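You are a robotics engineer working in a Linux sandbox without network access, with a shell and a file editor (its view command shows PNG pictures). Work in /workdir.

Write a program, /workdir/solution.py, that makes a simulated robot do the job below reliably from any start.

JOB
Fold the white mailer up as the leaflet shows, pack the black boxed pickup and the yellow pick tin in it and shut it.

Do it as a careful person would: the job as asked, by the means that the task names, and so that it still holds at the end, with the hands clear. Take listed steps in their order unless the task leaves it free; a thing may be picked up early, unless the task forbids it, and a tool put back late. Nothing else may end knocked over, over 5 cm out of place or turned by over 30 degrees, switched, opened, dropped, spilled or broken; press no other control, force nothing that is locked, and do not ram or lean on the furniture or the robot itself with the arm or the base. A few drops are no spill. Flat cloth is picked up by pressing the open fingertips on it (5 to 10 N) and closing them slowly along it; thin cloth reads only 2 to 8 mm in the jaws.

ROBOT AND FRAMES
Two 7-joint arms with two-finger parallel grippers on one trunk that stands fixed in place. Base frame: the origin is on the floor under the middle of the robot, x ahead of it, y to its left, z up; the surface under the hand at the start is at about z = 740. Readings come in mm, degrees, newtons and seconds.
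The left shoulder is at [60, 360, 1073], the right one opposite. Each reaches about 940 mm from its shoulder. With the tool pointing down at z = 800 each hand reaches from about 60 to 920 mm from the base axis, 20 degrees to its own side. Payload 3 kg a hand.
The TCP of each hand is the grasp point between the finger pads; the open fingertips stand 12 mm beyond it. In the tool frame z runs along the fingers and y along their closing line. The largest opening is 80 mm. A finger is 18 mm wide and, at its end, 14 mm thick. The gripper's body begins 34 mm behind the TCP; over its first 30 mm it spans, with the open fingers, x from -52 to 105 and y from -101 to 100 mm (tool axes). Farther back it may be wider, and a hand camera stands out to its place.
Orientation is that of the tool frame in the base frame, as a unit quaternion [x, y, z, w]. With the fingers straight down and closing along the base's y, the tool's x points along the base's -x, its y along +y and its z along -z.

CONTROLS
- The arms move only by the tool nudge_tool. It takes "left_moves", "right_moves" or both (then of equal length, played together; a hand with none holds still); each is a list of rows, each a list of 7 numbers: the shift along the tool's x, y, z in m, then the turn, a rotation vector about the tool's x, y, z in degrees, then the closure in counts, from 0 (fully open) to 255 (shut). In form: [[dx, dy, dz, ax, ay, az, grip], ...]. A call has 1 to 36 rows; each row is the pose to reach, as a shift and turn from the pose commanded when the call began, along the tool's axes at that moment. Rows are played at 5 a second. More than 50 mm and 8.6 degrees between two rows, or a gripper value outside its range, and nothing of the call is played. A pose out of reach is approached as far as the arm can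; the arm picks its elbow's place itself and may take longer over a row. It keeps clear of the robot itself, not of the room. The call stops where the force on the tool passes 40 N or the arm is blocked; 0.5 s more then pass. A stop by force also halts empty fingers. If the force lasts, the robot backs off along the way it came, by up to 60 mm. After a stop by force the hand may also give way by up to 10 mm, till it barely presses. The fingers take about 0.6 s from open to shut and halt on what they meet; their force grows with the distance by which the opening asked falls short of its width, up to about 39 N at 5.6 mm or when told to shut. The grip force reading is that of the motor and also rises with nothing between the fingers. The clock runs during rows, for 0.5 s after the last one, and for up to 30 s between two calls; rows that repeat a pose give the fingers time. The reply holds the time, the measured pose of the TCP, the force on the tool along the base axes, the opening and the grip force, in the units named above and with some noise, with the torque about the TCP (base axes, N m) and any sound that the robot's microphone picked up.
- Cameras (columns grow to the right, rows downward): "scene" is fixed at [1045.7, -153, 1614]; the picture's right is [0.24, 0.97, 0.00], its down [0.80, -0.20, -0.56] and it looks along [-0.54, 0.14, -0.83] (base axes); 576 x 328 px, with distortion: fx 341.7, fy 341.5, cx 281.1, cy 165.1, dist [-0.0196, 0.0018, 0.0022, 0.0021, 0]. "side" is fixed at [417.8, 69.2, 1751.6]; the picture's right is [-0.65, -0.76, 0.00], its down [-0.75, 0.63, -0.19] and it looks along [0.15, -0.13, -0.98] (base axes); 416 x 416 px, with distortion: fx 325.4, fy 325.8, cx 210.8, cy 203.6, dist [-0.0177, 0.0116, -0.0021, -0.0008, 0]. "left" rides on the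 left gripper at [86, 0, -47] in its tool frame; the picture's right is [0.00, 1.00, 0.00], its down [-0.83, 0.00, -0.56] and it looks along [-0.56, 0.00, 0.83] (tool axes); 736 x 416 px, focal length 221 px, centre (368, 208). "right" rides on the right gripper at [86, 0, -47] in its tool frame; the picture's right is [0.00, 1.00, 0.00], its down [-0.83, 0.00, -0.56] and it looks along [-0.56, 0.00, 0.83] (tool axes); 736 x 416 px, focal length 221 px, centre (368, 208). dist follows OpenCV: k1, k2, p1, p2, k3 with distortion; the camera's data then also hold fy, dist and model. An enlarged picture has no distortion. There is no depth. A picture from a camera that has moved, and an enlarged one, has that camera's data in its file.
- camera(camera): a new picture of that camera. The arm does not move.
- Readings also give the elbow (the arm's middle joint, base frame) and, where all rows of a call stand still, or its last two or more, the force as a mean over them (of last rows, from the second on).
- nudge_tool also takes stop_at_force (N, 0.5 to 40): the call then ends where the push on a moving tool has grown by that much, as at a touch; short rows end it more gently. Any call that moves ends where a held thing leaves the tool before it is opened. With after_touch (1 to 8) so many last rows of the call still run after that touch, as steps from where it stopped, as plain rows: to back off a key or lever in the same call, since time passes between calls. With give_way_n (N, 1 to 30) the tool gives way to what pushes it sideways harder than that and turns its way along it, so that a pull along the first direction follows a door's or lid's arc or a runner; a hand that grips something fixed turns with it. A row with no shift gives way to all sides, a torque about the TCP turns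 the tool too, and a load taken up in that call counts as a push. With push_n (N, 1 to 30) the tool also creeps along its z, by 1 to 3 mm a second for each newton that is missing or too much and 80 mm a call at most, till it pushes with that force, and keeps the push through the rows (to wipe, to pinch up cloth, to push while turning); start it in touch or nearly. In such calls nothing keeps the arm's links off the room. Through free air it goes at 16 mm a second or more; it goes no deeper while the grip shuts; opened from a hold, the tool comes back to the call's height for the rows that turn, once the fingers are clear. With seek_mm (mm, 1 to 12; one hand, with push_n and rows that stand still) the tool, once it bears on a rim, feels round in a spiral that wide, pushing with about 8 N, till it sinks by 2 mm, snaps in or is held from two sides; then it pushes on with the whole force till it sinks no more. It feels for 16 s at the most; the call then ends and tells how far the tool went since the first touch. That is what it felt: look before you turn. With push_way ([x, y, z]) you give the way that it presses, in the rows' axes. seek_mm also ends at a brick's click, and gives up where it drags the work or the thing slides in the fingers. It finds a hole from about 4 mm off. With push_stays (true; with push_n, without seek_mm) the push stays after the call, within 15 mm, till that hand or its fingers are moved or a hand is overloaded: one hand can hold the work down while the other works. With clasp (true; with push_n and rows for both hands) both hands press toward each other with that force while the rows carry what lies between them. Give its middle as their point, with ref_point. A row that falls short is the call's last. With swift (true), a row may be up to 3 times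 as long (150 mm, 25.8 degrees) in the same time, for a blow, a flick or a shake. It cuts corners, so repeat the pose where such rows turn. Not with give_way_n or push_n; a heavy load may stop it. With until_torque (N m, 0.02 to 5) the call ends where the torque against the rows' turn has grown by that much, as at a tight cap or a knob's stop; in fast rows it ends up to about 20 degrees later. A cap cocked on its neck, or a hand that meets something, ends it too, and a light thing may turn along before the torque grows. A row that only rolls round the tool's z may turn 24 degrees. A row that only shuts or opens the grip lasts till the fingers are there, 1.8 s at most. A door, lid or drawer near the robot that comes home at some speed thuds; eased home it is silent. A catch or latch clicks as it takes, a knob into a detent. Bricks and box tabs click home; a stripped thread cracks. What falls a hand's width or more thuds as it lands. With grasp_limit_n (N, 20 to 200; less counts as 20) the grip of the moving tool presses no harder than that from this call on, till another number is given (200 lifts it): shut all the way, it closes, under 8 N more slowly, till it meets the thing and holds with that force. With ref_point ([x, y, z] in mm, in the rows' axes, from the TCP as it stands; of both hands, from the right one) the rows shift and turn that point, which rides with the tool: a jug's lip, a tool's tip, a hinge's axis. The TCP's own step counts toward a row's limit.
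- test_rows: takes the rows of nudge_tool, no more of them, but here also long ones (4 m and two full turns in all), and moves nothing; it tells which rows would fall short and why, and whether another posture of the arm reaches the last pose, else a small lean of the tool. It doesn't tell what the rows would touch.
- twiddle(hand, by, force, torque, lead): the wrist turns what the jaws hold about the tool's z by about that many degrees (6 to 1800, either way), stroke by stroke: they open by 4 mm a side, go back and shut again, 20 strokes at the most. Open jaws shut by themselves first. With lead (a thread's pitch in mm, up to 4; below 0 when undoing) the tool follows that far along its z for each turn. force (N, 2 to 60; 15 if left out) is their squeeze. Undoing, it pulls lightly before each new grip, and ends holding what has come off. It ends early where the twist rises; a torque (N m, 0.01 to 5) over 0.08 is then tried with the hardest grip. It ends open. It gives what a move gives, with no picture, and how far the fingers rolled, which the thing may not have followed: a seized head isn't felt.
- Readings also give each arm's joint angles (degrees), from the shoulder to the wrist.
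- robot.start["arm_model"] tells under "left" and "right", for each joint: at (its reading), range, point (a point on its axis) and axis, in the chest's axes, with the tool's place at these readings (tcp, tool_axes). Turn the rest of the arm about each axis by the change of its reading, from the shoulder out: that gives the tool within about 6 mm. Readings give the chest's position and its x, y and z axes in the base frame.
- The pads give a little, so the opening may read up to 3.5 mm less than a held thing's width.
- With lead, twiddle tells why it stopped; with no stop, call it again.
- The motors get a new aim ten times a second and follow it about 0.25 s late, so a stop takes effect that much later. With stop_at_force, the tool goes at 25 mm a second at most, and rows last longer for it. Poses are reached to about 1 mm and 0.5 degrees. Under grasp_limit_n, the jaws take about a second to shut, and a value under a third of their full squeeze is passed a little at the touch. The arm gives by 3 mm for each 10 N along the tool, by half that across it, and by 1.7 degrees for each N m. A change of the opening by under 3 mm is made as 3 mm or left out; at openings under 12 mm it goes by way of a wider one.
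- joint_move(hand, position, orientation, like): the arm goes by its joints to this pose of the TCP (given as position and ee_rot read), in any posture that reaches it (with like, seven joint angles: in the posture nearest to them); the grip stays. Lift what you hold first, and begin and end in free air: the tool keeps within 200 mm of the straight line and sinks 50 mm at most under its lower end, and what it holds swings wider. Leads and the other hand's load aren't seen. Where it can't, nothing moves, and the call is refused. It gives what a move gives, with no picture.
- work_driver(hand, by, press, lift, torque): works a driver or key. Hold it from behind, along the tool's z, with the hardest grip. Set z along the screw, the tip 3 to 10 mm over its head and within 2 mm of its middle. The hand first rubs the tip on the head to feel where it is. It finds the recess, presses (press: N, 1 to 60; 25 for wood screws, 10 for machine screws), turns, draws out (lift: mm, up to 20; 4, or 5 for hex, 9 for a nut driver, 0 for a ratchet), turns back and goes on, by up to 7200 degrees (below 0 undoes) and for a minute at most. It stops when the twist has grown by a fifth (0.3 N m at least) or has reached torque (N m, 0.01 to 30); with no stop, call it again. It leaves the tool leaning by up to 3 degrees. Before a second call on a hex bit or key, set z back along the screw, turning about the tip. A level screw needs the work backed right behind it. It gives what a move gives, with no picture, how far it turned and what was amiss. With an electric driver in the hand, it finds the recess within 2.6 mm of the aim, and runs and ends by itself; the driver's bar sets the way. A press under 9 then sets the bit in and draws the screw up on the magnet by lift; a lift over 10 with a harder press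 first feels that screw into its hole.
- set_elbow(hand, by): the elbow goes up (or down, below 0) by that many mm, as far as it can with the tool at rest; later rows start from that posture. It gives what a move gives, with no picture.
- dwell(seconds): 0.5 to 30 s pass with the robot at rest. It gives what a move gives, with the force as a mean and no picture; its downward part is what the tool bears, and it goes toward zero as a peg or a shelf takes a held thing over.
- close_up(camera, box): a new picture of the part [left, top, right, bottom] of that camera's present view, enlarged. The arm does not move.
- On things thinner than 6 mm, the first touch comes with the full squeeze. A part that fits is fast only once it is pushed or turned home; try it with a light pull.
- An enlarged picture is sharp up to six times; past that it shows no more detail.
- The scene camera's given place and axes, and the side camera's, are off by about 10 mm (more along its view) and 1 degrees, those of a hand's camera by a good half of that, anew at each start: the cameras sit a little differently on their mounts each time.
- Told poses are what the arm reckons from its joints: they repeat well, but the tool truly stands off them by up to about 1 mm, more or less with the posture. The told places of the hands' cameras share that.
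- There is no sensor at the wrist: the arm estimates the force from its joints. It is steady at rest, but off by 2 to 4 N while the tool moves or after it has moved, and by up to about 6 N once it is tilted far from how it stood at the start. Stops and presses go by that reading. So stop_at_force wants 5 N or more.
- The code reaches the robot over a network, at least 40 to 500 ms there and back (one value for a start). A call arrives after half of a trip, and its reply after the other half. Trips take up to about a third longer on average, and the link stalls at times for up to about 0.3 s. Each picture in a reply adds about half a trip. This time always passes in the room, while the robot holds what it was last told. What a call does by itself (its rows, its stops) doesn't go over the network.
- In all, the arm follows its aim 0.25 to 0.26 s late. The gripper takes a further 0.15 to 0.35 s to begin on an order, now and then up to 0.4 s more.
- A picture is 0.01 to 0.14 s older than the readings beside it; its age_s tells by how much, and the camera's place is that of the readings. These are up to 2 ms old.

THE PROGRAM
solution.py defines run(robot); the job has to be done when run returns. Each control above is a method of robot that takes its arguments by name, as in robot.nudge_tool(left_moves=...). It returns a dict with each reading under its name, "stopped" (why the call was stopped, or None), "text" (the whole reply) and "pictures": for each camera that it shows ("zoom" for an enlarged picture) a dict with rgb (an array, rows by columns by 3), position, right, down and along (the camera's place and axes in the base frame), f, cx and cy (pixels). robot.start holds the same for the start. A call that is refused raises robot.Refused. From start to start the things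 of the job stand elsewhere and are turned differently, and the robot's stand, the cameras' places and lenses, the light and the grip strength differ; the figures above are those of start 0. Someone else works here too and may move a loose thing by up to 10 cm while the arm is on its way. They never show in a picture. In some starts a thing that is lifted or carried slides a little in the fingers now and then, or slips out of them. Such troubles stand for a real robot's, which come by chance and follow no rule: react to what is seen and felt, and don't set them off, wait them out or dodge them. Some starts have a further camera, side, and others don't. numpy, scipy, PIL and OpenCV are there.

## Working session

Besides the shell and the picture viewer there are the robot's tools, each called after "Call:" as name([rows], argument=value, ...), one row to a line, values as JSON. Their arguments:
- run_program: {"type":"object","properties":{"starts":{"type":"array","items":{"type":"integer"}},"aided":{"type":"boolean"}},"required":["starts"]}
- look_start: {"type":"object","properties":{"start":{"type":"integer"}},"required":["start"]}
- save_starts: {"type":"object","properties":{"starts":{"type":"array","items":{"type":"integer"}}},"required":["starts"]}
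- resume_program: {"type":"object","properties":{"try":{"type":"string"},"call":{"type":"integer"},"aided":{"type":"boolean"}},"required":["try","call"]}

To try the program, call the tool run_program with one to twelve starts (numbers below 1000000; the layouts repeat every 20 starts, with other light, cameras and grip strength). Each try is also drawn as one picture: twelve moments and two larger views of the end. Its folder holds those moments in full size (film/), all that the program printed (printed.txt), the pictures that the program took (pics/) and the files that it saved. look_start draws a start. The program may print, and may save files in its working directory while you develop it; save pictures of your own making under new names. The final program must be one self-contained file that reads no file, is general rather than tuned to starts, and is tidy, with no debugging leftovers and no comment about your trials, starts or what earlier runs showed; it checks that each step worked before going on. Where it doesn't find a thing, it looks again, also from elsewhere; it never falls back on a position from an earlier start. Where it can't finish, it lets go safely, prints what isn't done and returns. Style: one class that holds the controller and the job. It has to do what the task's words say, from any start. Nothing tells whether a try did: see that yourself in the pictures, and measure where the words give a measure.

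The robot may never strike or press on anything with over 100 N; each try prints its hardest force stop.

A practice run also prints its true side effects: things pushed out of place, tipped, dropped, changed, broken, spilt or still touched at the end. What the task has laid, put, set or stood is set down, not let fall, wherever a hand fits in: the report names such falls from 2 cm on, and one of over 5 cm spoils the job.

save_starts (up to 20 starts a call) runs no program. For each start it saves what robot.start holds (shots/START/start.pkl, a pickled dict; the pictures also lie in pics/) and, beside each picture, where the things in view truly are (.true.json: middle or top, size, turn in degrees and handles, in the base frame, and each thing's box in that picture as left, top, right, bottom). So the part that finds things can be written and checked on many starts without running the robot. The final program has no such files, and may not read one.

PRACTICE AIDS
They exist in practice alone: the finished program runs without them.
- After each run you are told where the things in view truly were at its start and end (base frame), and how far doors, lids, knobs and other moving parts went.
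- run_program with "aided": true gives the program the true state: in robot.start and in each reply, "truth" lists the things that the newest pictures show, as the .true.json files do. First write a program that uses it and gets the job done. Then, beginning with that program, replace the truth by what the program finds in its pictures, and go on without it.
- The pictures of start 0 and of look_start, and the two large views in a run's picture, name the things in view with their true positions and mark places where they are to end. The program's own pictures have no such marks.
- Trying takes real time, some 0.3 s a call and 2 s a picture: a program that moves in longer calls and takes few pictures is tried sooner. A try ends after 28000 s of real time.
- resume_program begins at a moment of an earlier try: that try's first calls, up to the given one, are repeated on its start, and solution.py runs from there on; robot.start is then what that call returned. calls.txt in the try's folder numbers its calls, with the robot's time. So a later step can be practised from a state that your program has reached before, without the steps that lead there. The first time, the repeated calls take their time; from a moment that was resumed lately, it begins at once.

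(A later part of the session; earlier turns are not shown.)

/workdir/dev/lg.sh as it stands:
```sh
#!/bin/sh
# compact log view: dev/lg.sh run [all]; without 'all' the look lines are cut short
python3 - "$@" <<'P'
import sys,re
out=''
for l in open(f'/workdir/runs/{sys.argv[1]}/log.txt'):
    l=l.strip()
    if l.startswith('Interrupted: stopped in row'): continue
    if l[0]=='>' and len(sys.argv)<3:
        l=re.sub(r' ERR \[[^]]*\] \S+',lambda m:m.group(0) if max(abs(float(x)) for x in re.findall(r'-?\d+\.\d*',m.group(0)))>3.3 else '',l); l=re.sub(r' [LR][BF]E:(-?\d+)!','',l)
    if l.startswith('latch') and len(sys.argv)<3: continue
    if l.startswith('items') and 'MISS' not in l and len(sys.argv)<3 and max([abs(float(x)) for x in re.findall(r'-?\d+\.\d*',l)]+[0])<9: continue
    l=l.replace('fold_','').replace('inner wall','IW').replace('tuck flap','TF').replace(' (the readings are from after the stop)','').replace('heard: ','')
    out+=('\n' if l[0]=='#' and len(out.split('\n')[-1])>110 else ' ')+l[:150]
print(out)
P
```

```bash
cd /workdir; cp solution.py dev/good_104_see.py; rm -rf dev/src_104; cp -r src dev/src_104; for s in 49 58 50; do echo == $s; dev/lg.sh 104_start$s | cut -c1-600; done
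```

```text
== 49
 >1 553,77,-104  q0.99 >2 552,79,-104  q0.99 table 430..850 (card 420..831) None #15 slide [519. -90.] >5 522,-78,-90  q1.00
#40 curl TF >6 522,-78,-90 TF=6 q1.00 #60 curl TF >7 519,-78,-90 TF=21 q1.00 #78 crease_front_wall >8 518,-79,-90 FW=20 q1.00
#100 slide [498.5 -60. ] >9 499,-60,-90  q1.00 #125 back_wall >10 500,-60,-90 BW=87 lid=3 LBE=-9 RBE=-9 q0.86 #156 front_wall >12 503,-61,-90 FW=87 LFE=-11 RFE=-10 q0.84
#182 curl left IW >14 503,-64,-90 LIW=14 q0.85 #203 curl left IW >15 503,-65,-90 LIW=23 q0.85 #221 curl right IW >16 503,-60,-90 RIW=13 q0.85
#239 curl right IW >17 502,-58,-90 RIW=22 q0.84 #257 ear right back >18 501,-59,-90 BW=77 LIW=12 RBE=86 q0.83 #276 ear right front >19 500,-60,-90 RFE=89 q0.86
#297 ear left back >20 500,-60,-90 lid=0 TF=26 LBE=84 LLW=3 RIW=11 q0.82 TF:20! #316 ear left front >21 499,-59,-89 LFE=88 q0.82 TF:20!
#343 roll_wall left click, click >23 498,-59,-89 FW=90 BW=88 TF=20 LOW=89 LWT=90 LIW=89 q0.81 #380 roll_wall right click, click >24 497,-61,-89 ROW=91 RWT=90 RIW=88 q0.79
#423 pack pick tin >27 497,-61,-89 RBE=83 q0.80 inside28 pick tin True #454 pack pickup >31 497,-61,-89  q0.80 inside32 pickup True
#479 wing left >33 496,-61,-90 LLW=88 q0.80 RIW:92! #500 wing right >34 495,-59,-89 RLW=88 RIW=85 q0.87 RIW:92!
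#521 shut >35 483,-58,-89 BW=91 lid=90 TF=90 q0.98 RIW:92! END 1432 s cpu 37
== 58
 >1 321,-69,-103  q1.00 ERR [-5.9  0.3] -0.2 >2 327,-69,-102  q1.00 table 182..620 (card 198..606) [array([621.6, 118.8]), array([ 665.5, -298.9])]
#15 slide [297.1 -20. ] >5 300,-22,-91  q1.00 #40 curl TF >6 297,-22,-91 TF=15 q1.00 #58 curl TF >7 290,-22,-91 TF=19 q1.00
#77 crease_front_wall >8 288,-22,-91 FW=24 q1.00 #99 back_wall >9 288,-23,-92 FW=19 BW=86 LBE=-10 RBE=-9 q0.92 #130 slide [445.1 -40. ] >11 443,-40,-90 BW=81 q0.85
#155 front_wall >12 445,-40,-90 FW=88 TF=23 LFE=-12 RFE=-13 q0.81 #181 curl left IW >14 447,-44,-90 LIW=15 q0.79 TF:19!
#201 curl left IW >15 446,-45,-90 LIW=25 q0.79 #219 curl right IW >16 445,-41,-90 RIW=15 q0.78 #237 curl right IW >17 444,-39,-90 RIW=24 q0.80
#255 ear right back >18 444,-39,-89 BW=77 LIW=12 RBE=89 q0.80 #274 ear right front >19 444,-40,-89 RFE=88 q0.82
#295 ear left back >20 443,-39,-89 LBE=84 RIW=12 q0.81 #315 ear left front >21 443,-38,-89 LFE=91 q0.82 #342 roll_wall left click, click >23 443,-37,-89 BW=88 TF=20 LOW=89 LWT=90 LIW=91 q0.77
#378 roll_wall right click, click >24 442,-39,-89 ROW=90 RWT=90 RIW=88 q0.75 #420 pack pick tin >27 442,-39,-89  q0.84 inside28 pick tin True
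#451 pack pickup >31 442,-38,-89  q0.89 inside32 pickup True #476 wing left >33 443,-39,-90 LLW=88 q0.83 #497 wing right >34 444,-37,-89 RLW=86 q0.88
#518 shut >35 432,-39,-89 FW=91 lid=89 TF=78 q0.98 END 1607 s cpu 40
== 50
 >1 368,-64,-88  q0.98 >2 366,-64,-88  q0.98 table 183..633 (card 251..642) None #15 slide [310. -50.] >5 315,-51,-89  q1.00
#40 slide [310. -50.] >6 311,-50,-90  q1.00 #65 curl TF >7 308,-50,-89 TF=15 q1.00 #83 curl TF >8 303,-51,-89 TF=25 q1.00
#102 crease_front_wall >9 302,-51,-90 FW=20 q1.00 #124 back_wall >10 304,-51,-89 BW=87 LBE=-11 RBE=-10 q0.96 #155 slide [458. -60.] SHORT 160 right hand out of reach, approached as far as the arm can: row 9 (row 9: the arm would meet the robot's body; short by 12.0 mm and 0.0 degre Interrupted: a pose was out of reach >12 305,-51,-89  q0.96
#177 slide [458. -60.] SHORT 182 right hand out of reach, approached as far as the arm can: row 9 (row 9: the arm would meet the robot's body; short by 12.0 mm and 0.0 degre Interrupted: a pose was out of reach >14 306,-51,-90  q0.96
#199 slide [458. -60.] STOP 207 row 5 (left hand):  44 N (th >16 315,-54,-90  q0.95 #224 slide [458. -60.] >18 454,-60,-90 BW=81 q0.86
#249 front_wall >19 456,-61,-90 FW=88 TF=22 LFE=-12 RFE=-12 q0.82 #275 curl left IW >21 455,-66,-90 TF=28 LIW=10 q0.85
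#295 curl left IW >22 456,-68,-90 LIW=22 q0.85 #313 curl right IW >23 455,-64,-90 RIW=16 q0.83 #331 curl right IW >24 454,-62,-90 RIW=25 q0.84
#349 ear right back >25 454,-62,-90 BW=78 TF=24 LIW=11 RBE=89 q0.76 #368 ear right front >26 453,-63,-90 TF=28 RFE=89 q0.85
#389 ear left back >27 454,-62,-90 TF=23 LBE=89 RIW=12 q0.77 #408 ear left front >28 453,-62,-90 LFE=91 q0.74 #435 roll_wall left click, click >30 451,-61,-90 BW=88 TF=26 LOW=87 LWT=90 LIW=91 q0.84
#471 roll_wall right click, click >31 451,-62,-90 FW=90 ROW=91 RWT=90 RIW=88 q0.83 #513 pack pick tin >34 451,-62,-90  q0.84 inside35 pick tin True
#544 pack pickup >38 450,-62,-90  q0.87 inside39 pickup True #569 wing left >40 450,-62,-91 LLW=90 LIW=88 q0.89
#590 wing right >41 449,-60,-91 RLW=88 q0.87 #611 shut >42 441,-60,-91 lid=90 TF=82 LBE=86 q0.96 RIW:92! END 1623 s cpu 53
```

View /workdir/runs/104_start58/film.png

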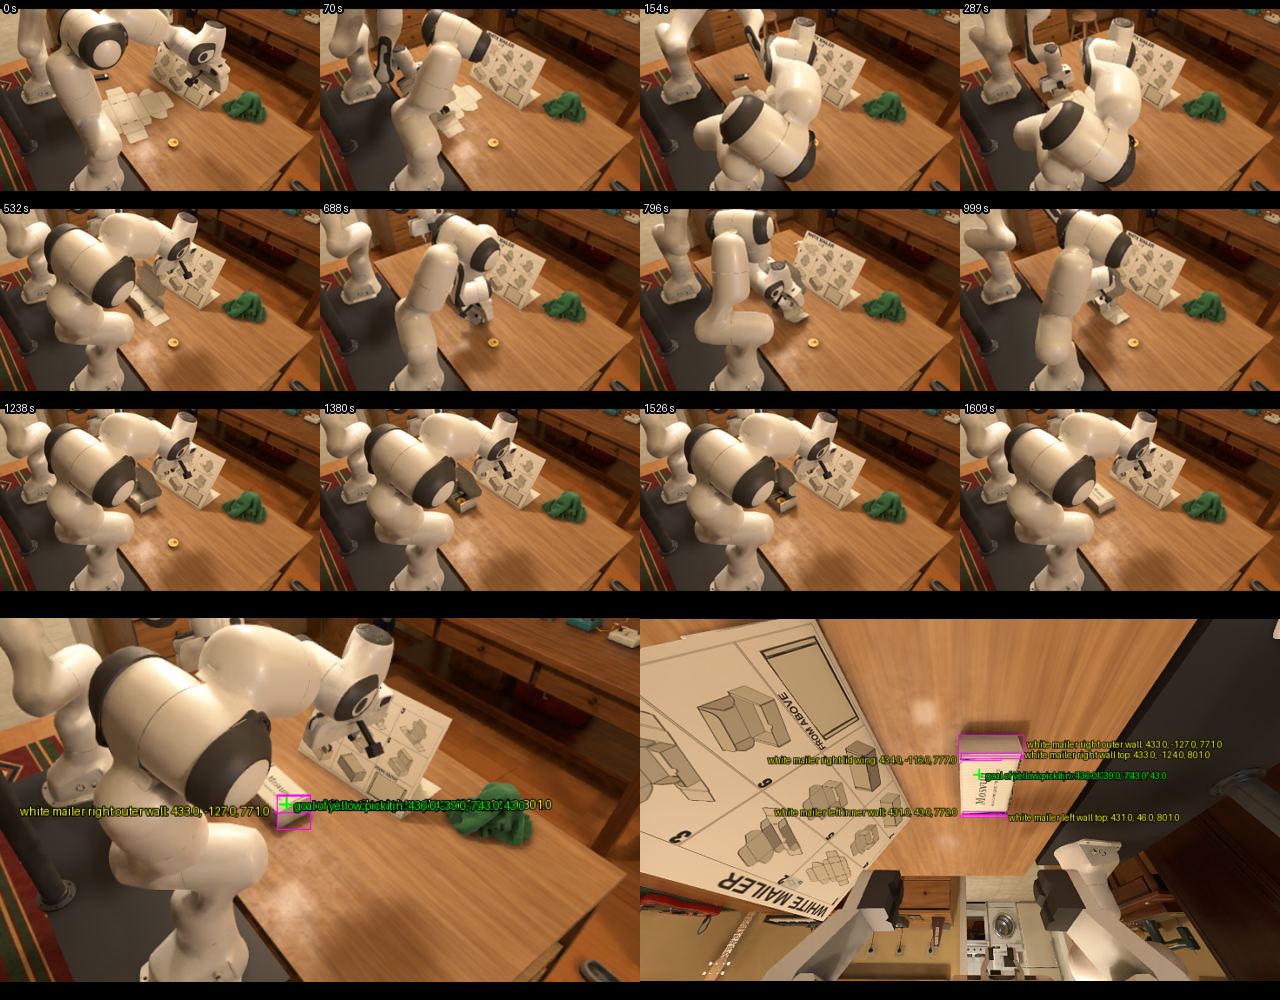

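```bash
cd /workdir && ls && wc -l src/*.py
```

```text
__pycache__
dev
pics
runs
shots
solution.py
src
start0
summ.py
  375 src/a_geometry.py
  243 src/b_vision.py
  319 src/c_control.py
  167 src/d_look.py
  637 src/e_job.py
 1741 total
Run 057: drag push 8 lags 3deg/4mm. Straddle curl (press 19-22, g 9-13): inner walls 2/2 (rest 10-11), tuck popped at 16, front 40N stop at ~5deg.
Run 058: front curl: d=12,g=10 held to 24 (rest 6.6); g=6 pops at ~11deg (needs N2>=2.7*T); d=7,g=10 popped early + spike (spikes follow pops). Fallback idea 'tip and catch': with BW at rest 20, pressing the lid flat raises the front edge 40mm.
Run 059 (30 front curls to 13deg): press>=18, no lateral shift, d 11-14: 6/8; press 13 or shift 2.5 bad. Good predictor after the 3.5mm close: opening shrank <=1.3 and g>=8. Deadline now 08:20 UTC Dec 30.
```

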